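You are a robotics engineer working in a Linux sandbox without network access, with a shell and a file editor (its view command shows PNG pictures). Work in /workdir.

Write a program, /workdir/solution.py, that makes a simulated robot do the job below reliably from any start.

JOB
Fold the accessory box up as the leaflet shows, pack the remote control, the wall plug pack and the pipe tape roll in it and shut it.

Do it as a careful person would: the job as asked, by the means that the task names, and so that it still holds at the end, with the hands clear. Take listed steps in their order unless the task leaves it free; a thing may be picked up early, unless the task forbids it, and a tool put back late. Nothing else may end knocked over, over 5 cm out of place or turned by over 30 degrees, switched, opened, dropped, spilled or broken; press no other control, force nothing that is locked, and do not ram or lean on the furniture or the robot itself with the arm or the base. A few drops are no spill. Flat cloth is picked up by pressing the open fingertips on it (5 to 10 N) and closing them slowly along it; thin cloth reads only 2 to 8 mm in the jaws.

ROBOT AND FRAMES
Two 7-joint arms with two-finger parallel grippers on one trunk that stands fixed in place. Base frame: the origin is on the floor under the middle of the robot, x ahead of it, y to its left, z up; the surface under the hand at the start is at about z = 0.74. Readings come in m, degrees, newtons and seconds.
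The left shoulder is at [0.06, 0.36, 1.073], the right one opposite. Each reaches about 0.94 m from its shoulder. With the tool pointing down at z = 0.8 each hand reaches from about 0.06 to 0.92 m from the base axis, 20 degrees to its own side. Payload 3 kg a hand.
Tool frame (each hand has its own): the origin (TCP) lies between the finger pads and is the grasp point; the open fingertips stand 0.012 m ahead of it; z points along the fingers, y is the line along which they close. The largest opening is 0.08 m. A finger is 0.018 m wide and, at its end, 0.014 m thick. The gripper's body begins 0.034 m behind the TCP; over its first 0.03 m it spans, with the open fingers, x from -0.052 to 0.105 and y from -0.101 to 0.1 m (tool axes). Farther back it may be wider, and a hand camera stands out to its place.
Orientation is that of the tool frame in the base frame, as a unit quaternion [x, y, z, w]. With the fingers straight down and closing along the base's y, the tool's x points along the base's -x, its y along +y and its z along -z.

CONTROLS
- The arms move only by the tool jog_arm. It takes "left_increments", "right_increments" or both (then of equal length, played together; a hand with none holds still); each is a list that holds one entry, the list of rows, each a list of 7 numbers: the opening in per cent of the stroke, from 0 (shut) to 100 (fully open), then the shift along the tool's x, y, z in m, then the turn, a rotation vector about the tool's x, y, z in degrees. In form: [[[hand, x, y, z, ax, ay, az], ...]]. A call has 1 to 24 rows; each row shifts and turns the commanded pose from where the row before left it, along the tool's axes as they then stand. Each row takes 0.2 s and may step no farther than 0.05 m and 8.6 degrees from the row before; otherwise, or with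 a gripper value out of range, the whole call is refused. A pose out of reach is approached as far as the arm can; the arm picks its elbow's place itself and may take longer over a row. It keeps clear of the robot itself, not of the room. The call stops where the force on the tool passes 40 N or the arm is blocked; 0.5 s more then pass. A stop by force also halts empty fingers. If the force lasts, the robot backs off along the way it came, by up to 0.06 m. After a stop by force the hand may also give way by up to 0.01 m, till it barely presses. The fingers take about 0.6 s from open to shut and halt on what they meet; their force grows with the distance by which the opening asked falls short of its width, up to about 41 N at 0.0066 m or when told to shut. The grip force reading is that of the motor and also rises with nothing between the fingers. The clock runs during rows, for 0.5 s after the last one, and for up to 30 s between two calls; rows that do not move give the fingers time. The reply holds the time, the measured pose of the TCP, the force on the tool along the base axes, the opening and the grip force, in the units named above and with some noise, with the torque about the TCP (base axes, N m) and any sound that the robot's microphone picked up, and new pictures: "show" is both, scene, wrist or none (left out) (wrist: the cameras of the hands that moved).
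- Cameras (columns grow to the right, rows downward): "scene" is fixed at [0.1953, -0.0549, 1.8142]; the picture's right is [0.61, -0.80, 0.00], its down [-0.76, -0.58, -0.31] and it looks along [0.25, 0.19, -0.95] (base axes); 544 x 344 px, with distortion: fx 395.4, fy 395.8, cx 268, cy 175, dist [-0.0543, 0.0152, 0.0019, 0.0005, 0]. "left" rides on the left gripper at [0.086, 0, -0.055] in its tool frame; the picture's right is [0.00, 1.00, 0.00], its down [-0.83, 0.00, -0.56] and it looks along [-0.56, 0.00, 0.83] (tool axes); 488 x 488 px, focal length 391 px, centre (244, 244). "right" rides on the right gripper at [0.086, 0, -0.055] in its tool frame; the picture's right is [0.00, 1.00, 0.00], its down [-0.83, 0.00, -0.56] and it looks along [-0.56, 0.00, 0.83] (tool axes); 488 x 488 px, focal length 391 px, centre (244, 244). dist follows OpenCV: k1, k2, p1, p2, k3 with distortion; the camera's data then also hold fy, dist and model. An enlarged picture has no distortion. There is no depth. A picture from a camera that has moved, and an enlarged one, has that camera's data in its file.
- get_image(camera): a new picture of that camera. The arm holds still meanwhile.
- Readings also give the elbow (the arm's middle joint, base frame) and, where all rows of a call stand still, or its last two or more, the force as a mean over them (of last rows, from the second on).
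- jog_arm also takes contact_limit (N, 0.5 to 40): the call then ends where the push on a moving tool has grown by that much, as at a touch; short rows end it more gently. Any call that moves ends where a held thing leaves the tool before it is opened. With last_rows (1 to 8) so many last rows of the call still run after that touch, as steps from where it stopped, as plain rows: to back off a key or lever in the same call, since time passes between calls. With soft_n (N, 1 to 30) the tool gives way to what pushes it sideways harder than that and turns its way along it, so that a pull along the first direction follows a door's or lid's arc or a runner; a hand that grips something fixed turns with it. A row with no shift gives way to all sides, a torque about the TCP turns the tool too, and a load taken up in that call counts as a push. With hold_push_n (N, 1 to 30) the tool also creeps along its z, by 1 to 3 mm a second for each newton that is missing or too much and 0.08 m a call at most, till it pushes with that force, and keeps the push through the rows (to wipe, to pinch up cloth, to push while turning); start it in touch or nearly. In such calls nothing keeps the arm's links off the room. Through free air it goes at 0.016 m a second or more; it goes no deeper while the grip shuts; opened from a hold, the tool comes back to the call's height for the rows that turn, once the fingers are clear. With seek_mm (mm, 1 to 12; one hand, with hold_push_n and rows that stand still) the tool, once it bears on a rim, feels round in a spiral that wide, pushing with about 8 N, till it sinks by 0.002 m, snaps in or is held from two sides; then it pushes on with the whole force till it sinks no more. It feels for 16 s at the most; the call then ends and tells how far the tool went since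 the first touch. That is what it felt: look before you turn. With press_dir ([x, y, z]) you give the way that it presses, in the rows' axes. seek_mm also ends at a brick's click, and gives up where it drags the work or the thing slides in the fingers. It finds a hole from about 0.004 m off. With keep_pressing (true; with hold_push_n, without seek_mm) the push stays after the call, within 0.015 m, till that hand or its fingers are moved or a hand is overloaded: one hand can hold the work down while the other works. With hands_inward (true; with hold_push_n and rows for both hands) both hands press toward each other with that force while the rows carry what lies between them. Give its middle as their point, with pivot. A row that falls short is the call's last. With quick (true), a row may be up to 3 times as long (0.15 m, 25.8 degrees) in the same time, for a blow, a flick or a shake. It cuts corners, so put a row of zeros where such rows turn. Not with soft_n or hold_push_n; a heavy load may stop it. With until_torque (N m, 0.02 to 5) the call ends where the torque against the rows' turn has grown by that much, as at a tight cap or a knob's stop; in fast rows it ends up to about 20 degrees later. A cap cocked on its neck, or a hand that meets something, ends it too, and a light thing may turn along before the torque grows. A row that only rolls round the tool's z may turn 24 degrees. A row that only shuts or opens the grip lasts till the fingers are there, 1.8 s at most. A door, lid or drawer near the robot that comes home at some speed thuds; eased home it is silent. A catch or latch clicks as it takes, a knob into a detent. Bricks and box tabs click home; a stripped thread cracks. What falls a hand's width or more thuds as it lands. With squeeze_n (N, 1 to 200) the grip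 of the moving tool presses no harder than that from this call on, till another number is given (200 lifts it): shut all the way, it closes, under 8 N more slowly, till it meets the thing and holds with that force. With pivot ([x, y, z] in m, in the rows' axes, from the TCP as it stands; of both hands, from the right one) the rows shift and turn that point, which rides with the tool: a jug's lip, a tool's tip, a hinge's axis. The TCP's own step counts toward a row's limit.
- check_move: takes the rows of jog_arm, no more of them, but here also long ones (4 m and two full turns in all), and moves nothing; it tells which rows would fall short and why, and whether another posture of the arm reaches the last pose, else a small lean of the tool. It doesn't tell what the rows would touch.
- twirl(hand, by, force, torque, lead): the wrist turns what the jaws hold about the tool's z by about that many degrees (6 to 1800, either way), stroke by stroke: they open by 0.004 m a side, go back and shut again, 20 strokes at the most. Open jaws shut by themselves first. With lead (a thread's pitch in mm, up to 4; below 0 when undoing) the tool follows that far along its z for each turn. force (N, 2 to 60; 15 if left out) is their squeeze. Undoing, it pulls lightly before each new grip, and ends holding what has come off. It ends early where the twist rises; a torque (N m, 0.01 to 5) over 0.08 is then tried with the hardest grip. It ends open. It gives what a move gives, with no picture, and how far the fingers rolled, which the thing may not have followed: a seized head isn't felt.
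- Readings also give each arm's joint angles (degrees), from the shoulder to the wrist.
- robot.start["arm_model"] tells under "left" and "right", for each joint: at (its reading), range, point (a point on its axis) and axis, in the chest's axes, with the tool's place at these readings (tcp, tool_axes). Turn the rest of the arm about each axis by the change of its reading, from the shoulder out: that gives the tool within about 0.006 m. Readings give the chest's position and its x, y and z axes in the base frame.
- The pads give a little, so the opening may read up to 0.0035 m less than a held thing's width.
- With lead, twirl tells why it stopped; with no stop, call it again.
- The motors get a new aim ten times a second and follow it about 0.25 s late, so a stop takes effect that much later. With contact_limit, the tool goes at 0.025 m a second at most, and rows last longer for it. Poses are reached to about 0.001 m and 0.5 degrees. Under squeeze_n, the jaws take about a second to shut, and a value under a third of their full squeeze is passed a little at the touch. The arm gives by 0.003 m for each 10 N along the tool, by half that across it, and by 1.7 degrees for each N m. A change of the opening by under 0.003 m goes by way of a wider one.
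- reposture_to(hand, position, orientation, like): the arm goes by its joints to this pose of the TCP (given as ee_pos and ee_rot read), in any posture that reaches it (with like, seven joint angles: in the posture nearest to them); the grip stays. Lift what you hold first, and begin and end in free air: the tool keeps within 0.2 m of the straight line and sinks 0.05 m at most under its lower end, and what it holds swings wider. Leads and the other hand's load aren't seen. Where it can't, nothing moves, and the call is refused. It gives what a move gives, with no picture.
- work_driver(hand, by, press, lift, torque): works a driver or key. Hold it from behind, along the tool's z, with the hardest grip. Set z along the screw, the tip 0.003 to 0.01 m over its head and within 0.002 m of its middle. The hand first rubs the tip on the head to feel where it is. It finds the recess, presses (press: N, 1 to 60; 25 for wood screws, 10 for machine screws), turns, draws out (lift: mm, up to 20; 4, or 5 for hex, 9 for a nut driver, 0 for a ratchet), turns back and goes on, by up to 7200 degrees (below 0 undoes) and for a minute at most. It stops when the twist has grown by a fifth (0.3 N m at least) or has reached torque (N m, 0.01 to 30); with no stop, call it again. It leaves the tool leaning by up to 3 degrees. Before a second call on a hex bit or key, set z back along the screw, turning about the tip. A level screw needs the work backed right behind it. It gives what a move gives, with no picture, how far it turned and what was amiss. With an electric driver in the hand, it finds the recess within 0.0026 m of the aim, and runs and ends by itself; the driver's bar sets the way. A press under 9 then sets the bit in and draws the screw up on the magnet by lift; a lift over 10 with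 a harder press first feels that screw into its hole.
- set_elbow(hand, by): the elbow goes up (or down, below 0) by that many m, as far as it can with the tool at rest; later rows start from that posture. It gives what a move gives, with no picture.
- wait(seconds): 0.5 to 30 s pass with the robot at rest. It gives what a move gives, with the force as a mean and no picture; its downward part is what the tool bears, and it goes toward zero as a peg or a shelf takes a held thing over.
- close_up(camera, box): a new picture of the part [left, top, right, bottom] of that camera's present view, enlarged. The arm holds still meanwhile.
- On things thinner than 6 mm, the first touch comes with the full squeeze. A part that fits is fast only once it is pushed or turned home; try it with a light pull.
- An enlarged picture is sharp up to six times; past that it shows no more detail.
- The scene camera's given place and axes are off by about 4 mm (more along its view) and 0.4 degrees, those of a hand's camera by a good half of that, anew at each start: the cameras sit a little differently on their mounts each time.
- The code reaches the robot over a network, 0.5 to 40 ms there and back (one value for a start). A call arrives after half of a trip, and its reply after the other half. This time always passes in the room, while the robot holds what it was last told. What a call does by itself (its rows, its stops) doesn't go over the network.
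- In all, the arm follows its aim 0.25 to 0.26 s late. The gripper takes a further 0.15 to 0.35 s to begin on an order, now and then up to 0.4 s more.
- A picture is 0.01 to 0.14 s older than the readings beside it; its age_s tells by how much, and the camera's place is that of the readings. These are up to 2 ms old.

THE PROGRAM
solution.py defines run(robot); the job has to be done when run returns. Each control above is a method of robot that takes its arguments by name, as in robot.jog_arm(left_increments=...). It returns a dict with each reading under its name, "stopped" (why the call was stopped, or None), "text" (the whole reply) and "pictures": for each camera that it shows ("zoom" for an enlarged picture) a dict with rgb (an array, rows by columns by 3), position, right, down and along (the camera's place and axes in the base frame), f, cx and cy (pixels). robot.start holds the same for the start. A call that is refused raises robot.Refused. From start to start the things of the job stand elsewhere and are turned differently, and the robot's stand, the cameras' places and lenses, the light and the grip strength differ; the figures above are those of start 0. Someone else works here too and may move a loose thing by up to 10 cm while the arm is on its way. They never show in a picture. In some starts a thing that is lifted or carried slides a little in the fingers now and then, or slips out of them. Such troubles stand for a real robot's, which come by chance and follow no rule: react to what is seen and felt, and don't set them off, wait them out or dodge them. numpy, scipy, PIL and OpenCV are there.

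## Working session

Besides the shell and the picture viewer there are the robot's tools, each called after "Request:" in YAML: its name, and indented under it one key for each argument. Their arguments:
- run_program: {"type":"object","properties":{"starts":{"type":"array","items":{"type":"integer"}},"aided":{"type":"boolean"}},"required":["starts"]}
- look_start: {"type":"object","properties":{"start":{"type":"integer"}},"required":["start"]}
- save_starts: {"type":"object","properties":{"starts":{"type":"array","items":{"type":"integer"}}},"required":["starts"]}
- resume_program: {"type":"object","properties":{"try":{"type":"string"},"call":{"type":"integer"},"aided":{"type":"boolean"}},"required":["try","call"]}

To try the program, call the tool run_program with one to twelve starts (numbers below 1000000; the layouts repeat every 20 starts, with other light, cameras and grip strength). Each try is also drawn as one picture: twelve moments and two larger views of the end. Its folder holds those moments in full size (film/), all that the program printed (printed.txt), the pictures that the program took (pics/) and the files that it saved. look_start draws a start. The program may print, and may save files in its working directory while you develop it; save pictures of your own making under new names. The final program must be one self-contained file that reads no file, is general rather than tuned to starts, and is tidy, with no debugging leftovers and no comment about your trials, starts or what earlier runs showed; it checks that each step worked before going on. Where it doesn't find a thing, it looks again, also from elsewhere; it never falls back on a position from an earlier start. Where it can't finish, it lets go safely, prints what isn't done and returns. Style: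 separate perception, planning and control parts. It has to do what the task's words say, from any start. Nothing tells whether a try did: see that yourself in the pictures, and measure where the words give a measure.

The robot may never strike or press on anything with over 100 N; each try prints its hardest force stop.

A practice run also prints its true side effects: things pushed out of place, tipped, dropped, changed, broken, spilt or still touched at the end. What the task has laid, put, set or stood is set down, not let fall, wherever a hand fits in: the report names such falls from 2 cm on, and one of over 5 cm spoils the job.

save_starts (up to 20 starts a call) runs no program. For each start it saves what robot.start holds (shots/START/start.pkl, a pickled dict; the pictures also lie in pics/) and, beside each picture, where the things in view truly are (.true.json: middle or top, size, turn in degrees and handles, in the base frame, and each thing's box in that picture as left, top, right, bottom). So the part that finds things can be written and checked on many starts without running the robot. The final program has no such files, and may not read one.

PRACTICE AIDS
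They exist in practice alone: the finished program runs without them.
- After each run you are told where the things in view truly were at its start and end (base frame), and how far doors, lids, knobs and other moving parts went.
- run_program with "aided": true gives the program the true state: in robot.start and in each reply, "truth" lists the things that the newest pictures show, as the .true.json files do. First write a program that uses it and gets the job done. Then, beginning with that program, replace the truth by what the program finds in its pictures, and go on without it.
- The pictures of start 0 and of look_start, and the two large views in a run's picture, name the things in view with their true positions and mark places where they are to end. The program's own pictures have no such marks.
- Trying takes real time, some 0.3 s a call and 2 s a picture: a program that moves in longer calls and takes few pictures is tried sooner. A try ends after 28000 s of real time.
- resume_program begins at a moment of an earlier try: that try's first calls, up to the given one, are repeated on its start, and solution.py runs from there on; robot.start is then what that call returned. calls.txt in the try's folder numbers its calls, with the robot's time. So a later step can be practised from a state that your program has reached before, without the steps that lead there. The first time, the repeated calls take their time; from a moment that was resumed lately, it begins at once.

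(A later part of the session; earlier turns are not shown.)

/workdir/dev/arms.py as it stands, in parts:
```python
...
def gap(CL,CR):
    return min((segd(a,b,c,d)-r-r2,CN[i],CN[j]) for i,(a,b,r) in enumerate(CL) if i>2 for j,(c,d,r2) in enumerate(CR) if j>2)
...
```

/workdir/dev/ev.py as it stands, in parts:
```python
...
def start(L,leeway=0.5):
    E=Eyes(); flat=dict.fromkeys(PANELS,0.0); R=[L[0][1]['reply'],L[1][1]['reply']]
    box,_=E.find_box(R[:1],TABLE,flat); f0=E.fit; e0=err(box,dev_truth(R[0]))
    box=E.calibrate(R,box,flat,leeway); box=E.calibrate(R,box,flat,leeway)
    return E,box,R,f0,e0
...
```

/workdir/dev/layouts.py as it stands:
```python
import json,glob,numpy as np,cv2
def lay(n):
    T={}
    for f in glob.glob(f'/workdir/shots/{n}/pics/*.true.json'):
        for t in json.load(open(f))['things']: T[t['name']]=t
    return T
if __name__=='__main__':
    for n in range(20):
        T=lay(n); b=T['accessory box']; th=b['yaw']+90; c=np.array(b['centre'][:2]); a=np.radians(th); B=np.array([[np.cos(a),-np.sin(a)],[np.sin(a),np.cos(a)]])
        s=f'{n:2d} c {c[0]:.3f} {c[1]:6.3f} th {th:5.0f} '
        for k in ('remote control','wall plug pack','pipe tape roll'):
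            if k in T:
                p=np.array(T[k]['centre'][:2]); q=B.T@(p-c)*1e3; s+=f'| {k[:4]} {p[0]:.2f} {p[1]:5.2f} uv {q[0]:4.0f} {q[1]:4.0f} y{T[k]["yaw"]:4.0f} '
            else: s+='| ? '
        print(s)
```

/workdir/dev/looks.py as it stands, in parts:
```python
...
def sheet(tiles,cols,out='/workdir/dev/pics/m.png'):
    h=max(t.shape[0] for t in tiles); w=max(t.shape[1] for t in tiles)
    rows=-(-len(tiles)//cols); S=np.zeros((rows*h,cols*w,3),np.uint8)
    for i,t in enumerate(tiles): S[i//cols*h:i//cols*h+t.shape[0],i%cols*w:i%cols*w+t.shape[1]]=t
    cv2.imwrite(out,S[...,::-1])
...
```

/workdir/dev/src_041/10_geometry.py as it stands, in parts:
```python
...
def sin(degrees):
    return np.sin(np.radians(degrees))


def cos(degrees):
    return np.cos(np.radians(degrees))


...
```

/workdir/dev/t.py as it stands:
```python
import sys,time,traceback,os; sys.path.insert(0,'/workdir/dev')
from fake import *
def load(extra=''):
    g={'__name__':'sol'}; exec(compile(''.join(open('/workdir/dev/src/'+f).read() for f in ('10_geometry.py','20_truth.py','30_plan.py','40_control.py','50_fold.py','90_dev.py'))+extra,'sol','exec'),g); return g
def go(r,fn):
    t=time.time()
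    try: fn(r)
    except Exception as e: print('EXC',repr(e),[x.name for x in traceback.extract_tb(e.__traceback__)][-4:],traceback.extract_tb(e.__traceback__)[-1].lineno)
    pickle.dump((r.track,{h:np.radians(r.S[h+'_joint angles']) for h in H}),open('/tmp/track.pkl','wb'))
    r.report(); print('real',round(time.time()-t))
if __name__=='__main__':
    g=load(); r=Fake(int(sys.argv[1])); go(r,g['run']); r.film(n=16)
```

View /workdir/start0/pics/000_scene.png

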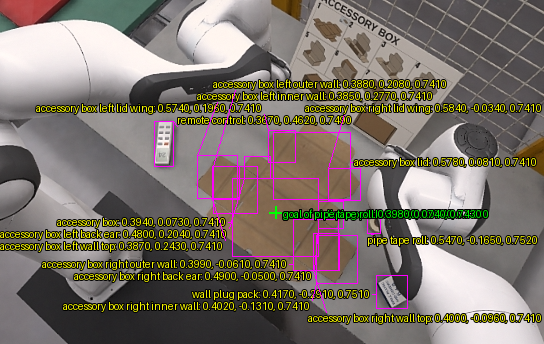

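View /workdir/pics/rect_clean.png

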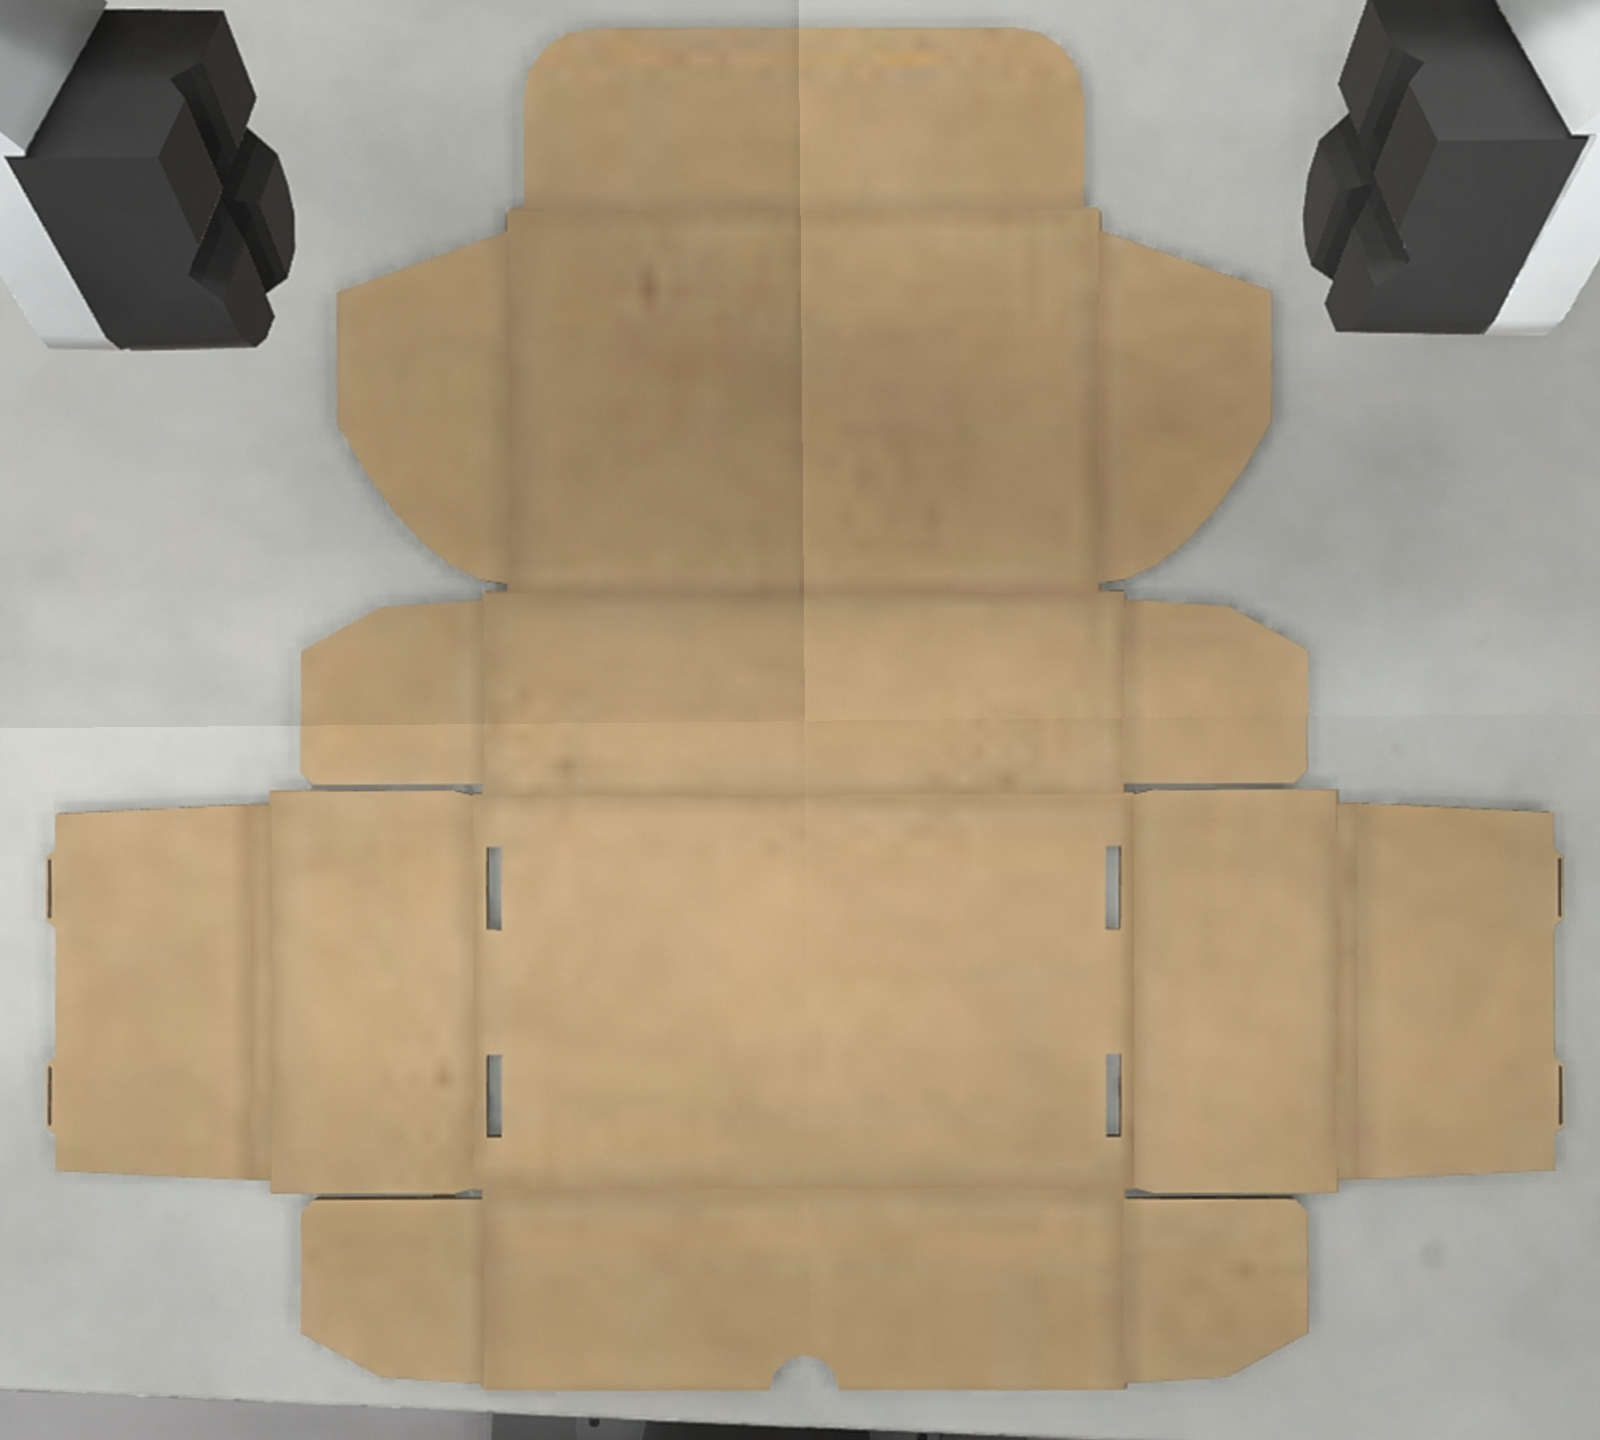

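```bash
cd /workdir; python - <<'E'
from PIL import Image
import glob
fs=sorted(glob.glob('runs/002_start1/pics/*zoom.png'))
print([(f[-12:],Image.open(f).size) for f in fs])
E
cat dev/mont.py
```

```text
[('004_zoom.png', (544, 346)), ('005_zoom.png', (544, 346)), ('006_zoom.png', (544, 346)), ('007_zoom.png', (544, 346)), ('008_zoom.png', (544, 346)), ('009_zoom.png', (544, 346)), ('010_zoom.png', (544, 346)), ('011_zoom.png', (544, 346)), ('012_zoom.png', (544, 346))]
import sys,glob
from PIL import Image,ImageDraw
def mont(fs,out,cols=3,scale=1.0):
    ims=[Image.open(f).convert('RGB') for f in fs]
    if scale!=1: ims=[i.resize((int(i.width*scale),int(i.height*scale)),Image.LANCZOS) for i in ims]
    w=max(i.width for i in ims);h=max(i.height for i in ims)
    W=Image.new('RGB',(w*min(cols,len(ims)),h*((len(ims)+cols-1)//cols)))
    for k,(i,f) in enumerate(zip(ims,fs)):
        ImageDraw.Draw(i).text((3,3),f.split('/')[-1],fill=(255,0,0))
        W.paste(i,((k%cols)*w,(k//cols)*h))
    W.save(out)
if __name__=='__main__':
    a=sys.argv[1:]; cols=3; scale=1.0
    while a[0].startswith('-'):
        if a[0]=='-c': cols=int(a[1])
        if a[0]=='-s': scale=float(a[1])
        a=a[2:]
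    mont(a,'/workdir/pics/m.png',cols,scale)
```

```bash
cd /workdir; python dev/mont.py -c 3 runs/002_start1/pics/0{04,05,06,07,08,09,10,11,12}_zoom.png
```

```text
(no output)
```

View /workdir/pics/m.png

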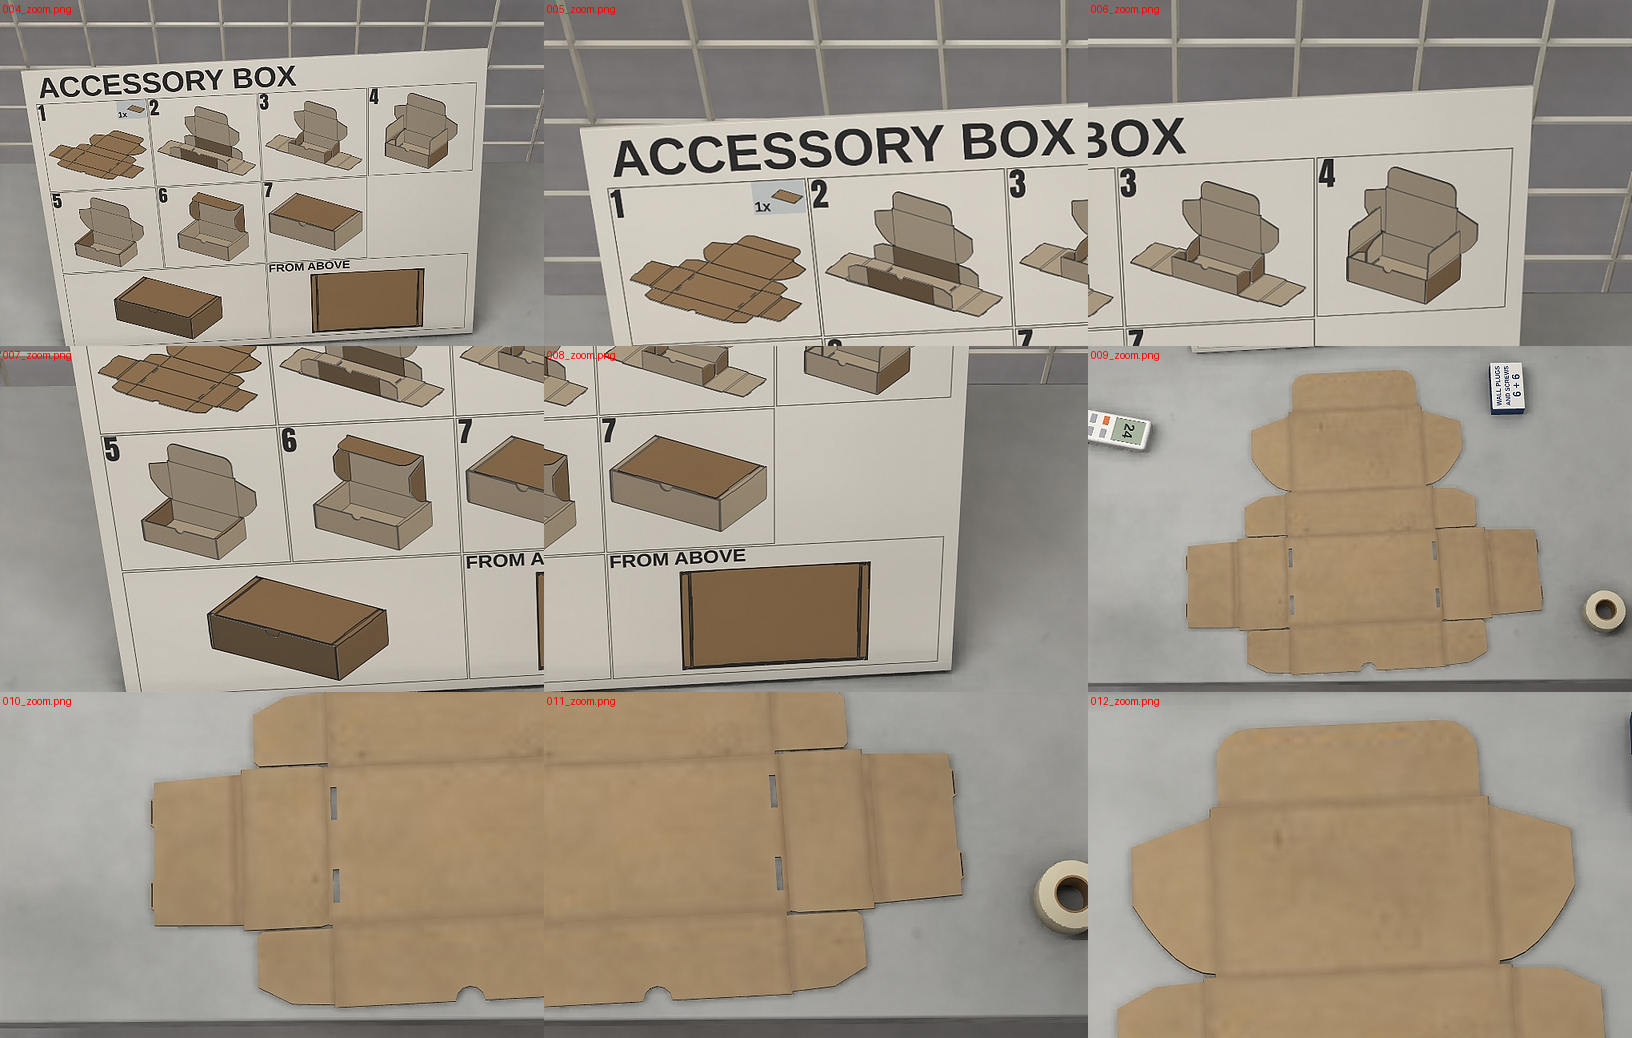

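```bash
cd /workdir/dev; grep -n -i "leaf" fake.py | cut -c1-260; (python t.py 12 > /tmp/f12.txt 2>&1 &) ; python - <<'E'
import json,glob,numpy as np
for s in range(20):
    L={}
    for f in glob.glob(f'/workdir/shots/{s}/pics/*.true.json'):
        t=json.load(open(f)); t=t.get('things',t) if isinstance(t,dict) else t
        for x in t: L[x['name']]=x
    b=L['accessory box']; l=[v for k,v in L.items() if 'leaf' in k]
    print(s, np.round(b['centre'],3), round(b['yaw']+90), [(k,v) for k,v in L.items() if 'leaf' in k or 'sheet' in k][:1])
E
```

```text
55:    <geom name="leaflet" type="box" pos="{edge+.49+.15*.423} 0 {TZ+.15*.906}" euler="0 25 0" size=".002 .215 .15"/>{B}{hands}{it}</worldbody><equality>{eq}</equality><actuator>{act}</actuator></mujoco>'''
102:            if hand(a) or hand(b) or (fing(a) and fing(b) and a[0]!=b[0]) or 'leaflet' in (a,b) and 'table' not in (a,b): s.touch.setdefault((s.tag,a,b),round(d.time,1))
111:            s.hg=[s.m.geom(h+' '+k).id for h in H for k in ('body','block','camera','stalk','wrist')]; s.og=[s.m.geom(k).id for k in list(PAN)+['table','leaflet']]
204:            uv=(P[:,:2]/P[:,2:]*foc+[W/2,Hh/2]); col=np.array((110,160,200) if n in PAN else (255,255,255) if n=='leaflet' else (80,200,80) if n in ITEMS else (220,120,90) if n[0]=='l' else (90,90,230))
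0 [0.394 0.073 0.741] 2 []
1 [ 0.458 -0.015  0.741] 3 []
2 [0.386 0.    0.741] 28 [('leaflet', {'name': 'leaflet', 'centre': [0.793, 0.022, 0.873], 'size': [0.42, 0.193, 0.265], 'yaw': -93.0, 'tilt': 0, 'foot_top_z': [0.74, 1.005], 'box': [0, 208, 264, 488]})]
3 [0.47  0.021 0.741] 0 []
4 [0.356 0.072 0.741] -3 [('leaflet', {'name': 'leaflet', 'centre': [0.845, 0.095, 0.873], 'size': [0.42, 0.193, 0.265], 'yaw': -92.0, 'tilt': 0, 'foot_top_z': [0.74, 1.005], 'box': [0, 229, 252, 488]})]
5 [ 0.447 -0.026  0.741] -1 []
6 [ 0.413 -0.012  0.741] 8 []
7 [ 0.379 -0.05   0.741] 25 []
8 [ 0.419 -0.009  0.741] 13 []
9 [ 0.358 -0.009  0.741] 17 [('leaflet', {'name': 'leaflet', 'centre': [0.789, -0.014, 0.873], 'size': [0.42, 0.193, 0.265], 'yaw': -93.0, 'tilt': 0, 'foot_top_z': [0.74, 1.005], 'box': [0, 183, 368, 488]})]
10 [ 0.432 -0.058  0.741] 10 []
11 [0.539 0.    0.741] -19 []
12 [0.34  0.083 0.741] 22 [('leaflet', {'name': 'leaflet', 'centre': [0.792, 0.06, 0.873], 'size': [0.42, 0.193, 0.265], 'yaw': -87.0, 'tilt': 0, 'foot_top_z': [0.74, 1.005], 'box': [0, 251, 316, 488]})]
13 [ 0.491 -0.05   0.741] -16 [('leaflet', {'name': 'leaflet', 'centre': [0.904, 0.069, 0.873], 'size': [0.42, 0.193, 0.265], 'yaw': -91.0, 'tilt': 0, 'foot_top_z': [0.74, 1.005], 'box': [0, 278, 345, 488]})]
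14 [ 0.451 -0.011  0.741] 1 []
15 [ 0.419 -0.085  0.741] 8 []
16 [ 0.367 -0.085  0.741] -29 []
17 [ 0.43  -0.092  0.741] 16 []
18 [ 0.469 -0.015  0.741] -8 []
19 [ 0.36  -0.066  0.741] 28 []
```

```bash
cd /workdir/dev; sed -n 25,56p fake.py | cut -c1-330; ls ../runs/041_start2/ | head -50; cat looks.py | head -40
```

```text
def f(a): return ' '.join('%.5f'%x for x in a)
def build(c,th,items,edge,mu):
    meshes=[]
    def body(n,o):
        par,hp,ax,poly,L=PAN[n]; P=(np.array(poly)-hp)/1e3; pos=(np.array(hp)-o)/1e3
        if len(P)==4: g=f'<geom name="{n}" class="card" type="box" pos="{f(P.mean(0))} 0" size="{f(np.ptp(P,axis=0)/2)} .0014"/>'
        else:
            meshes.append(f'<mesh name="{n}" vertex="{" ".join(f([x,y,z]) for x,y in P for z in (-.0014,.0014))}"/>'); g=f'<geom name="{n}" class="card" type="mesh" mesh="{n}"/>'
        if n=='tuck flap': g+=f'<geom name="tuck pad" class="card" density="1" type="box" pos=".028 0 0" size=".027 .066 .00142"/>'
        kids=''.join(body(k,np.array(hp)) for k,v in PAN.items() if v[0]==n)
        if par is None: return f'<body name="base" pos="{c[0]} {c[1]} {TZ+.0014}" euler="0 0 {th}"><freejoint name="base"/>{g}{kids}</body>'
        return f'<body name="{n}" pos="{f(pos)} 0"><joint name="{n}" axis="{f(ax)}" stiffness="{1.15*L/200}" damping="{.01*L/200}" frictionloss="{.018*L/200}" solreffriction=".004 1" solimpfriction=".9999 .9999 .001" armature="2e-5"/>{g}{kids}</body>'
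    B=body('base',np.zeros(2)); hands='';act='';eq=''
    for h in H:
        fg=''
        for k,s in (('a',1),('b',-1)):
            fg+=f'<body name="{h}{k}" gravcomp="1"><joint name="{h}{k}" type="slide" axis="0 {s} 0" range="0 .04" damping="60" armature=".3"/><geom name="{h} tip {k}" class="hand" pos="0 {s*.007} -.011" size=".009 .007 .023"/><geom name="{h} finger {k}" class="hand" pos="0 {s*.0135} -.02" size=".0082 .0125 .014"/></body>'
            act+=f'<position name="{h}{k}" joint="{h}{k}" kp="12000" forcerange="-41 41"/>'
        eq+=f'<joint joint1="{h}a" joint2="{h}b" solref=".005 1"/>'
        hands+=f'''<body name="{h}" gravcomp="1"><inertial pos="0 0 0" mass="1.5" diaginertia=".02 .02 .02"/>'''+''.join(f'<joint name="{h}{i}" type="slide" axis="{f(np.eye(3)[i])}" stiffness="2200" damping="110"/>' for i in range(3))+f'''<joint name="{h}r" type="ball" stiffness="34" damping="1.6"/>
        <geom name="{h} body" class="hand" pos="0 0 -.067" size=".021 .101 .033"/><geom name="{h} block" class="hand" pos="-.035 0 -.063" size=".017 .016 .02"/>
        <geom name="{h} camera" class="hand" pos=".086 0 -.058" size=".016 .014 .016"/><geom name="{h} stalk" class="hand" pos=".05 0 -.07" size=".03 .006 .006"/>
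        <geom name="{h} wrist" class="hand" type="cylinder" pos="0 0 -.17" size=".046 .07"/>{fg}</body>'''
    it=''
    for n,(p,yaw) in items.items():
        a,b,z,m=ITEMS[n]; g=f'type="cylinder" size="{a/2} {z/2}"' if 'roll' in n else f'type="box" size="{a/2} {b/2} {z/2}"'
        it+=f'<body name="{n}" pos="{p[0]} {p[1]} {TZ+z/2}" euler="0 0 {yaw}"><freejoint name="{n}"/><geom name="{n}" {g} mass="{m}" condim="4"/></body>'
    return f'''<mujoco><option timestep="0.002" integrator="implicitfast" cone="elliptic" impratio="40" tolerance="1e-6" noslip_iterations="0"/>
    <default><geom friction="{mu} .002 .0001" solref=".005 1" solimp=".97 .995 .0005"/><default class="card"><geom density="160"/></default><default class="hand"><geom type="box" mass=".02" condim="4"/></default></default>
    <asset>{''.join(meshes)}</asset><worldbody><geom name="table" type="box" pos="{edge+.35} 0 {TZ-.02}" size=".35 .65 .02"/><geom name="plate" type="box" pos="0 0 {TZ-.02}" size=".165 .5 .02"/>
    <geom name="leaflet" type="box" pos="{edge+.49+.15*.423} 0 {TZ+.15*.906}" euler="0 25 0" size=".002 .215 .15"/>{B}{hands}{it}</worldbody><equality>{eq}</equality><actuator>{act}</actuator></mujoco>'''
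TRAY={'front wall':(90,60),'back wall':(85,74),**{a+b:90 for a in('left','right') for b in(' front ear',' back ear',' outer wall',' wall top',' inner wall')}}
calls.txt
film
film.png
log.txt
look_004.pkl
look_009.pkl
look_012.pkl
look_018.pkl
look_022.pkl
look_035.pkl
look_068.pkl
look_094.pkl
look_113.pkl
look_132.pkl
look_158.pkl
look_184.pkl
look_194.pkl
look_209.pkl
look_226.pkl
look_229.pkl
look_246.pkl
look_249.pkl
look_260.pkl
look_263.pkl
look_274.pkl
look_291.pkl
look_310.pkl
look_311.pkl
pics
printed.txt
solution.py
import pickle,glob,sys,cv2,numpy as np
def load(run): return [(f,pickle.load(open(f,'rb'))) for f in sorted(glob.glob(f'/workdir/runs/{run}/look_*.pkl'))]
def sheet(tiles,cols,out='/workdir/dev/pics/m.png'):
    h=max(t.shape[0] for t in tiles); w=max(t.shape[1] for t in tiles)
    rows=-(-len(tiles)//cols); S=np.zeros((rows*h,cols*w,3),np.uint8)
    for i,t in enumerate(tiles): S[i//cols*h:i//cols*h+t.shape[0],i%cols*w:i%cols*w+t.shape[1]]=t
    cv2.imwrite(out,S[...,::-1])
if __name__=='__main__':
    L=load(sys.argv[1])
    if len(sys.argv)==2:
        for i,(f,d) in enumerate(L): print(i,f[-7:-4],'<'.join(d['where'][:2]),d['holder'])
    else:
        T=[]
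        for i in map(int,sys.argv[2:]):
            P=L[i][1]['reply']['pictures']; T+=[P[c]['rgb'] for c in('scene','left','right')]
        sheet(T,3)
```

```bash
cd /workdir/dev; cat > /tmp/lf.py <<'E'
import pickle,numpy as np,cv2,sys
sys.path.insert(0,'/workdir/dev')
from looks import *
L=load('041_start2'); T=[]
c=np.array([.793,.022]); yaw=np.radians(-3)
for i,cam in ((0,'left'),(0,'right'),(1,'left')):
    P=L[i][1]['reply']['pictures'][cam]; im=P['rgb'].copy()
    A=np.array([P['right'],P['down'],P['along']])
    def pr(p):
        l=(np.array(p)-P['position'])@A.T; return tuple(np.round(np.array([P['cx'],P['cy']])+P['f']*l[:2]/l[2]).astype(int).tolist())
    for du,z,col in ((-.0965,.74,(255,0,0)),(-.06,.74,(0,255,0)),(.03,1.005,(255,0,0)),(.06,1.005,(0,255,0)),(.0965,1.005,(0,0,255))):
        pts=[[*(c+np.array([[np.cos(yaw),-np.sin(yaw)],[np.sin(yaw),np.cos(yaw)]])@[du,v]),z] for v in(-.21,.21)]
        cv2.line(im,pr(pts[0]),pr(pts[1]),col,1)
    T.append(im)
sheet(T,3)
E
python /tmp/lf.py
```

```text
(no output)
```

View /workdir/dev/pics/m.png

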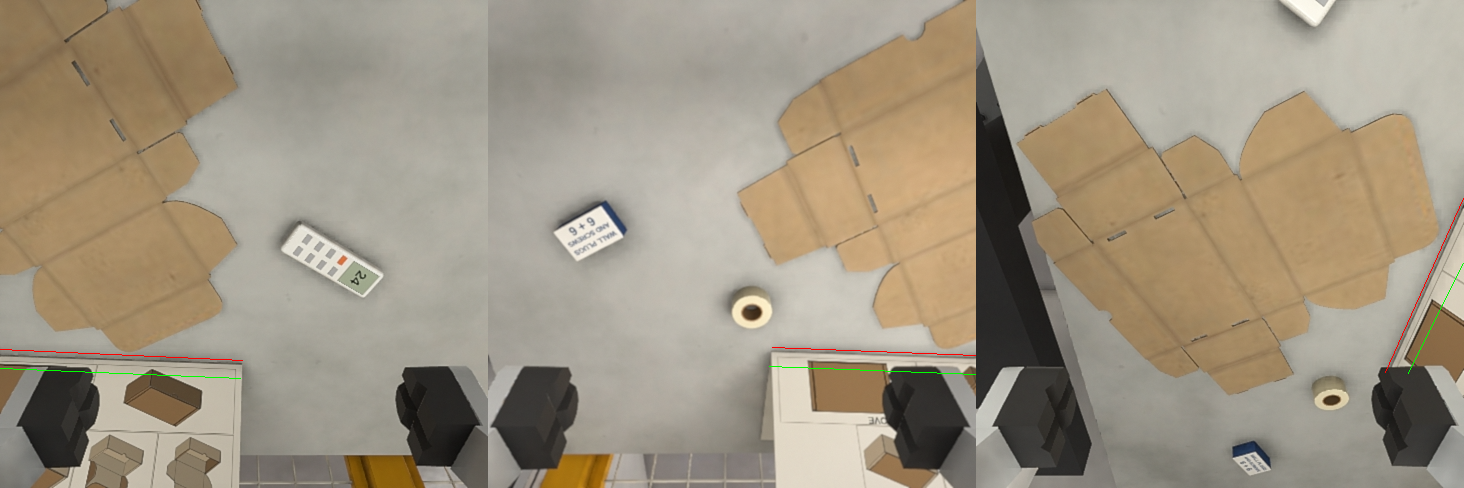

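```bash
cd /workdir/dev; grep -n "edge" fake.py | cut -c1-300 | tail -4; cat > /tmp/lf2.py <<'E'
import pickle,numpy as np,cv2,sys
sys.path.insert(0,'/workdir/dev')
from looks import sheet
T=[]
for s in range(20):
    S=pickle.load(open(f'/workdir/shots/{s}/start.pkl','rb'))
    P=S['pictures']['scene']; A=np.array([P['right'],P['down'],P['along']])
    y,x=np.meshgrid(np.arange(.4,-.4,-.003),np.arange(.95,.55,-.002))
    l=(np.dstack([x,y,np.full(x.shape,.74)])-P['position'])@A.T
    K=np.array([[P['f'],0,P['cx']],[0,P.get('fy',P['f']),P['cy']],[0,0,1]])
    px=cv2.projectPoints(l.reshape(-1,3),np.zeros(3),np.zeros(3),K,np.array(P.get('dist',np.zeros(5)),float))[0].reshape(*x.shape,2).astype(np.float32)
    im=cv2.remap(P['rgb'],px,None,cv2.INTER_LINEAR)
    for xx in (.65,.7,.75,.8):
        r=round((.95-xx)/.002); im[r,::6]=(255,0,0) if xx!=.7 else (0,0,255)
    cv2.putText(im,str(s),(3,15),0,.5,(255,255,0),1)
    T.append(im)
sheet(T,5)
E
python /tmp/lf2.py; grep -v "^ *[0-9]" /tmp/f12.txt | cut -c1-200
```

```text
55:    <geom name="leaflet" type="box" pos="{edge+.49+.15*.423} 0 {TZ+.15*.906}" euler="0 25 0" size=".002 .215 .15"/>{B}{hands}{it}</worldbody><equality>{eq}</equality><actuator>{act}</actuator></mujoco>'''
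60:    def __init__(s,n=1,mu=0.45,back=31.,pose=None,edge=None,items=True,folds=None):
62:        s.edge=edge or c[0]-max(123.5*np.cos(a)+100*abs(np.sin(a)),106*np.cos(a)+157*abs(np.sin(a)),56*np.cos(a)+234*abs(np.sin(a)))/1e3-.015
65:        s.m=m=mujoco.MjModel.from_xml_string(build(c,th,s.items,s.edge,mu)); s.d=d=mujoco.MjData(m); s.back=np.radians(back)
The box is folded, packed and shut.
look_over_table gap 0.197 hand bulge lim 31 l4 low 0.377 rl7 side 0.49  
go_to_lookout  gap 0.08 bulge bulge lim 7 r4 low 0.114 ll7 side 0.55  left body/left wall top 0@338; right body/front wall 0@386; left body/left inner wall 2@338; left body/front wall 3@338
survey         gap 0.242 bulge bulge lim 34 l4 low 0.406 ll7 side 0.48  
pick_up        gap 0.255 bulge bulge lim 12 l4 low 0.156 ll7 side 0.59  
close_on       gap 0.343 bulge l5b lim 14 l4 low 0.095 ll7 side 0.57  
lay_aside      gap 0.357 bulge l5b lim 23 l4 low 0.096 rl7 side 0.57  
raise_front_wall gap 0.068 hand hand lim 7 l4 low 0.115 ll7 side 0.57  
feel_table     gap 0.053 hand hand lim 25 r4 low 0.088 rl7 side 0.48  
pry_front_wall gap 0.064 hand hand lim 20 r4 low 0.053 ll7 side 0.48  
push_front_wall gap 0.066 hand hand lim 13 l4 low 0.053 ll7 side 0.48  left camera/right block 11@81
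grip_leaning_wall gap 0.195 bulge l7 lim 19 r4 low 0.114 rl7 side 0.49  right body/front wall 9@104
lower_over_wall gap 0.049 l7 l7 lim 19 r4 low 0.114 ll7 side 0.49  right body/right lid wing 0@364; right body/front wall 0@365; left body/left wall top 4@297; left body/left inner wall 4@364
drag           gap 0.194 bulge l7 lim 8 r4 low 0.114 rl7 side 0.49  right body/front wall 0@389; right body/right lid wing 4@389; right body/right front ear 10@146; right block/front wall 10@389
swing_base_over gap 0.054 bulge l7 lim 5 r4 low 0.077 ll7 side 0.49  right body/front wall 7@144; left block/left outer wall 9@123; left block/base 10@122; right body/right front ear 10@139
fold_back_wall gap 0.268 bulge l5b lim 23 r4 low 0.114 rl7 side 0.48  right body/front wall 7@152; right body/right front ear 10@152
grip_upright_wall gap 0.049 l7 l7 lim 7 l4 low 0.114 ll7 side 0.48  right body/right lid wing 0@364; right body/front wall 0@366; left body/left wall top 1@298; left body/left inner wall 2@298
release        gap 0.037 l6b hand lim 6 r4 low 0.114 ll7 side 0.48  right body/front wall 0@367; right body/right lid wing 0@367; left body/left wall top 1@299; left body/left inner wall 2@299
fold_front_ear gap 0.054 hand hand lim 7 l4 low 0.114 ll7 side 0.48  right body/front wall 4@216; left body/front wall 7@161; right body/right front ear 7@216; left body/left front ear 9@161
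fold_back_ear  gap 0.044 bulge l7 lim 18 l4 low 0.091 ll7 side 0.55  right body/leaflet 0@179; left body/leaflet 0@222; left camera/front wall 2@227; right camera/front wall 3@184
fold_ears      gap 0.273 hand l7 lim 23 l4 low 0.114 ll7 side 0.48  right body/front wall 4@238; right body/right front ear 6@238; left body/front wall 7@195; left body/left front ear 9@195
raise_side_flap gap 0.107 hand l7 lim 8 r4 low 0.098 ll7 side 0.49  left body/left inner wall 1@243; left body/left wall top 1@302; right body/right inner wall 1@306; left body/front wall 2@313
roll_inner_wall gap 0.035 hand hand lim 21 l4 low 0.103 ll7 side 0.48  right body/front wall -6@275; left body/left inner wall 0@321; left body/left wall top 0@325; left body/front wall 1@324
squeeze_side_wall gap 0.038 hand hand lim 24 l4 low 0.105 ll7 side 0.48  left body/left inner wall 0@329; left body/left wall top 0@329; left body/front wall 1@329; right body/front wall 3@280
press_tabs_home gap 0.039 hand hand lim 24 l4 low 0.104 ll7 side 0.48  left body/left wall top 0@284; left body/left inner wall 0@330; right body/right wall top 0@333; left body/left outer wall 1@284
fold_side_wall gap 0.039 hand hand lim 22 l4 low 0.105 ll7 side 0.48  left body/left wall top 0@335; right body/right wall top 1@335; left body/left inner wall 1@335; left body/left outer wall 2@286
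fold_wing      gap 0.049 hand l7 lim 14 l4 low 0.114 ll7 side 0.54  left body/left wall top 0@342; left body/lid 0@348; right body/lid 0@349; left body/left lid wing 0@350
bend_lid_back  gap 0.073 bulge l7 lim 22 r4 low 0.115 rl7 side 0.48  right body/front wall 0@390; right body/right lid wing 4@390; left body/left lid wing 6@398; left body/tuck flap 8@393
open_lid       gap 0.243 bulge bulge lim 32 l4 low 0.406 ll7 side 0.48  
put_in_box     gap 0.127 hand l7 lim 7 l4 low 0.11 rl7 side 0.53  left body/front wall 2@432; right body/right wall top 4@490; left body/lid 5@431; right body/right outer wall 5@490
pack           gap 0.243 bulge bulge lim 32 l4 low 0.406 ll7 side 0.48  
shake_down     gap 0.19 bulge hand lim 28 l4 low 0.115 ll7 side 0.48  left body/front wall 11@446
bring_lid_forward gap 0.037 l6b hand lim 20 r4 low 0.115 ll7 side 0.48  right body/tuck flap 9@533; left body/front wall 11@530
shut_lid       gap 0.035 hand hand lim 3 l4 low 0.119 rl7 side 0.56  left body/tuck flap 0@571; left body/lid 2@570; left body/left lid wing 7@570
TOUCH 179.4 ('fold_back_ear', 'leaflet', 'right body')
TOUCH 222.3 ('fold_back_ear', 'leaflet', 'left body')
TOUCH 284.1 ('press_tabs_home', 'left body', 'left wall top')
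TOUCH 326.4 ('roll_inner_wall', 'left body', 'left wall top')
TOUCH 328.6 ('roll_inner_wall', 'left body', 'left inner wall')
TOUCH 328.8 ('squeeze_side_wall', 'left body', 'left wall top')
TOUCH 328.8 ('squeeze_side_wall', 'left body', 'left inner wall')
TOUCH 330.5 ('press_tabs_home', 'left body', 'left inner wall')
TOUCH 332.8 ('press_tabs_home', 'right body', 'right wall top')
TOUCH 334.8 ('fold_side_wall', 'left body', 'left wall top')
TOUCH 347.9 ('fold_wing', 'left body', 'left wall top')
TOUCH 348.5 ('fold_wing', 'left body', 'lid')
TOUCH 348.7 ('fold_wing', 'lid', 'right body')
TOUCH 349.7 ('fold_wing', 'left body', 'left lid wing')
TOUCH 350.2 ('fold_wing', 'right body', 'right lid wing')
TOUCH 363.6 ('grip_upright_wall', 'right body', 'right lid wing')
TOUCH 364.3 ('lower_over_wall', 'right body', 'right lid wing')
TOUCH 364.9 ('lower_over_wall', 'front wall', 'right body')
TOUCH 365.6 ('grip_upright_wall', 'front wall', 'right body')
TOUCH 367.3 ('release', 'right body', 'right lid wing')
TOUCH 388.1 ('fold_wing', 'front wall', 'right body')
TOUCH 389.0 ('drag', 'front wall', 'right body')
TOUCH 447.3 ('shake_down', 'leaflet', 'tuck flap')
TOUCH 571.8 ('shut_lid', 'left body', 'tuck flap')
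calls 336 time 591 hardest 30
real 196
```

View /workdir/dev/pics/m.png

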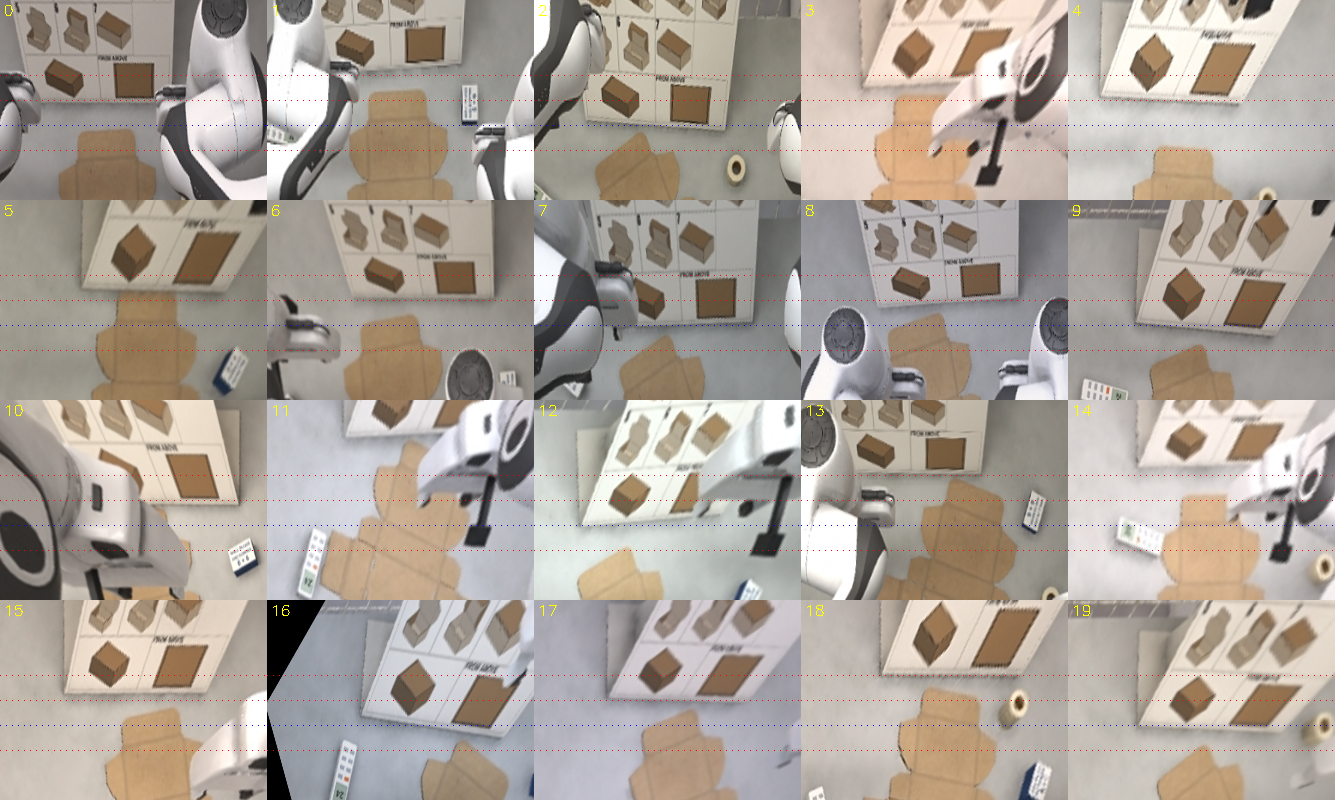

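```bash
cd /workdir/dev; python - <<'E'
s=open('fake.py').read()
s=s.replace('pos="{edge+.49+.15*.423} 0 {TZ+.15*.906}" euler="0 25 0" size=".002 .215 .15"','pos="{FOOT[0]+.141*.342} 0 {TZ+.141*.94}" euler="0 20 0" size=".002 .33 .141"')
s=s.replace("def f(a): return","FOOT=[.68]; FEET=[.745,.81,.695,.775,.745,.77,.755,.70,.74,.68,.74,.875,.70,.805,.815,.765,.68,.75,.80,.68]\ndef f(a): return",1)
s=s.replace("        s.edge=edge or","        FOOT[0]=FEET[n%20]\n        s.edge=edge or",1)
open('fake.py','w').write(s)
E
sed -n 108,128p fake.py | cut -c1-320; grep -n "def report" -A12 fake.py | cut -c1-330
```

```text
        for h in H:
            p,R=s.cmd[h]; k=s.arm[h]; s.q[h],ok=k.ik(p,R.as_matrix(),s.q[h],margin=0.01); q=s.q[h]; C[h]=k.capsules(q); w['miss']+=not ok
            mg=np.degrees(np.minimum(q-k.lim[:,0],k.lim[:,1]-q)); w['lim']=min(w['lim'],(round(float(mg.min())),h[0]+str(mg.argmin()+1)))
            w['low']=min(w['low'],min((round(float(min(a[2],b[2])-r-TZ),3),h[0]+CN[i]) for i,(a,b,r) in enumerate(C[h]) if 2<i<10)); w['side']=max(w['side'],round(float(max(max(abs(a[1]),abs(b[1]))+r for a,b,r in C[h])),2))
        if not hasattr(s,'hg'):
            s.hg=[s.m.geom(h+' '+k).id for h in H for k in ('body','block','camera','stalk','wrist')]; s.og=[s.m.geom(k).id for k in list(PAN)+['table','leaflet']]
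        for a in s.hg:
            for b in s.og+[x for x in s.hg if x>a+4 and a<s.hg[5]<=x]:
                if s.m.geom_rbound[a]+s.m.geom_rbound[b]+.02<np.linalg.norm(s.d.geom_xpos[a]-s.d.geom_xpos[b]): continue
                x=mujoco.mj_geomDistance(s.m,s.d,a,b,.02,None)
                if x<.0199 and x!=0: k=(s.m.geom(a).name,s.m.geom(b).name); n=s.near.setdefault(s.tag,{}); n[k]=min(n.get(k,(99,)),(round(x*1e3),round(s.d.time,1)))
        g=gap(C['left'],C['right']); w['gap']=min(w['gap'],(round(float(g[0]),3),g[1],g[2]))
    def rest(s,t):
        for i in range(int(t*100)): s.tick({})
        s.watch()
    def jog_arm(s,left_increments=None,right_increments=None,show=None,contact_limit=None,squeeze_n=None,quick=False,**kw):
        rows={h:r[0] for h,r in (('left',left_increments),('right',right_increments)) if r is not None}; n={len(r) for r in rows.values()}; assert len(n)==1; n=n.pop(); assert 1<=n<=24
        for h,R in rows.items():
            for r in R: assert 0<=r[0]<=100 and np.linalg.norm(r[1:4])<=.05001 and (np.linalg.norm(r[4:])<=8.601 or abs(r[6])<=24 and np.hypot(r[4],r[5])<1e-3),r
            if squeeze_n:
                for k in 'ab': s.m.actuator(h+k).forcerange=[-min(41,squeeze_n),41]
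184:    def report(s):
185-        for t,w in s.worst.items():
186-            print('%-14s'%t,'gap',*w['gap'],'lim',*w['lim'],'low',*w['low'],'side',w['side'],'MISS %d'%w['miss'] if w['miss'] else '','; '.join('%s/%s %d@%.0f'%(*k,*v) for k,v in sorted(s.near.get(t,{}).items(),key=lambda x:x[1])[:4] if v[0]<12))
187-        for k,t in s.touch.items(): print('TOUCH',t,k)
188-        print('calls',s.calls,'time',round(s.d.time),'hardest',round(s.hardest))
189-    def hulls(s):
190-        if not hasattr(s,'_h'):
191-            m=s.m; s._h={}
192-            for g in range(m.ngeom):
193-                z=m.geom_size[g]
194-                if m.geom_type[g]==6: V=np.array([[x,y,w] for x in(-1,1) for y in(-1,1) for w in(-1,1)])*z
195-                elif m.geom_type[g]==5: V=np.array([[z[0]*np.cos(a),z[0]*np.sin(a),w*z[1]] for a in np.arange(10)*np.pi/5 for w in(-1,1)])
196-                else: i=m.geom_dataid[g]; V=m.mesh_vert[m.mesh_vertadr[i]:m.mesh_vertadr[i]+m.mesh_vertnum[i]].astype(float)
```

```bash
cd /workdir/dev; python - <<'E'
s=open('fake.py').read()
s=s.replace("        g=gap(C['left'],C['right']); w['gap']","""        lf=s.og[-1]
        for a in s.hg+s.og[:-2]:
            x=mujoco.mj_geomDistance(s.m,s.d,a,lf,.06,None)
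            if x<.0599 and x!=0: s.leaf=getattr(s,'leaf',{}); s.leaf[s.tag]=min(s.leaf.get(s.tag,(99,)),(round(x*1e3),s.m.geom(a).name,round(s.d.time,1)))
        g=gap(C['left'],C['right']); w['gap']""",1)
s=s.replace("        print('calls',s.calls","        for k,t in getattr(s,'leaf',{}).items(): print('LEAF',k,*t)\n        print('calls',s.calls",1)
open('fake.py','w').write(s)
E
(python t.py 19 > /tmp/f19.txt 2>&1 &); python t.py 9 > /tmp/f9.txt 2>&1; sleep 15; grep -h -E "^(LEAF|The box|Gave|EXC|!!!|calls)" /tmp/f9.txt /tmp/f19.txt | cut -c1-200
```

```text
The box is folded, packed and shut.
LEAF look_over_table 13 tuck flap 0.2
LEAF go_to_lookout 10 tuck flap 105.4
LEAF survey 13 tuck flap 9.3
LEAF pick_up 13 tuck flap 11.5
LEAF close_on 13 tuck flap 14.6
LEAF lay_aside 13 tuck flap 20.4
LEAF raise_front_wall 10 tuck flap 112.5
LEAF feel_table 13 tuck flap 53.8
LEAF pry_front_wall 10 tuck flap 75.2
LEAF push_front_wall 10 tuck flap 92.6
LEAF grip_leaning_wall 10 tuck flap 113.4
LEAF lower_over_wall 10 tuck flap 115.8
LEAF drag 10 tuck flap 120.8
LEAF swing_base_over 20 tuck flap 157.2
LEAF fold_back_ear 0 left body 236.8
LEAF raise_side_flap 6 tuck flap 257.0
LEAF fold_wing 21 left body 386.1
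LEAF bend_lid_back 29 left body 412.7
LEAF shake_down 0 tuck flap 461.7
LEAF bring_lid_forward 32 right body 529.5
LEAF shut_lid 25 right body 558.2
calls 337 time 588 hardest 32
!!! FAIL 8 ['raise_front_wall', 'pick_up'] the robot refused a move: no posture
!!! FAIL 19 ['raise_front_wall', 'pick_up'] the robot refused a move: no posture
!!! FAIL 30 ['raise_front_wall', 'pick_up'] the robot refused a move: no posture
!!! FAIL 41 ['raise_front_wall', 'pick_up'] the robot refused a move: no posture
!!! FAIL 52 ['raise_front_wall', 'pick_up'] the robot refused a move: no posture
Gave up folding the front wall: the robot refused a move: no posture. Not done: folding the front wall, folding the back wall, folding in the first two ears, folding in the other two ears, locking the
LEAF look_over_table 19 tuck flap 0.2
LEAF go_to_lookout 19 tuck flap 4.2
LEAF survey 19 tuck flap 9.2
LEAF withdraw 19 tuck flap 11.4
calls 57 time 77 hardest 0
```

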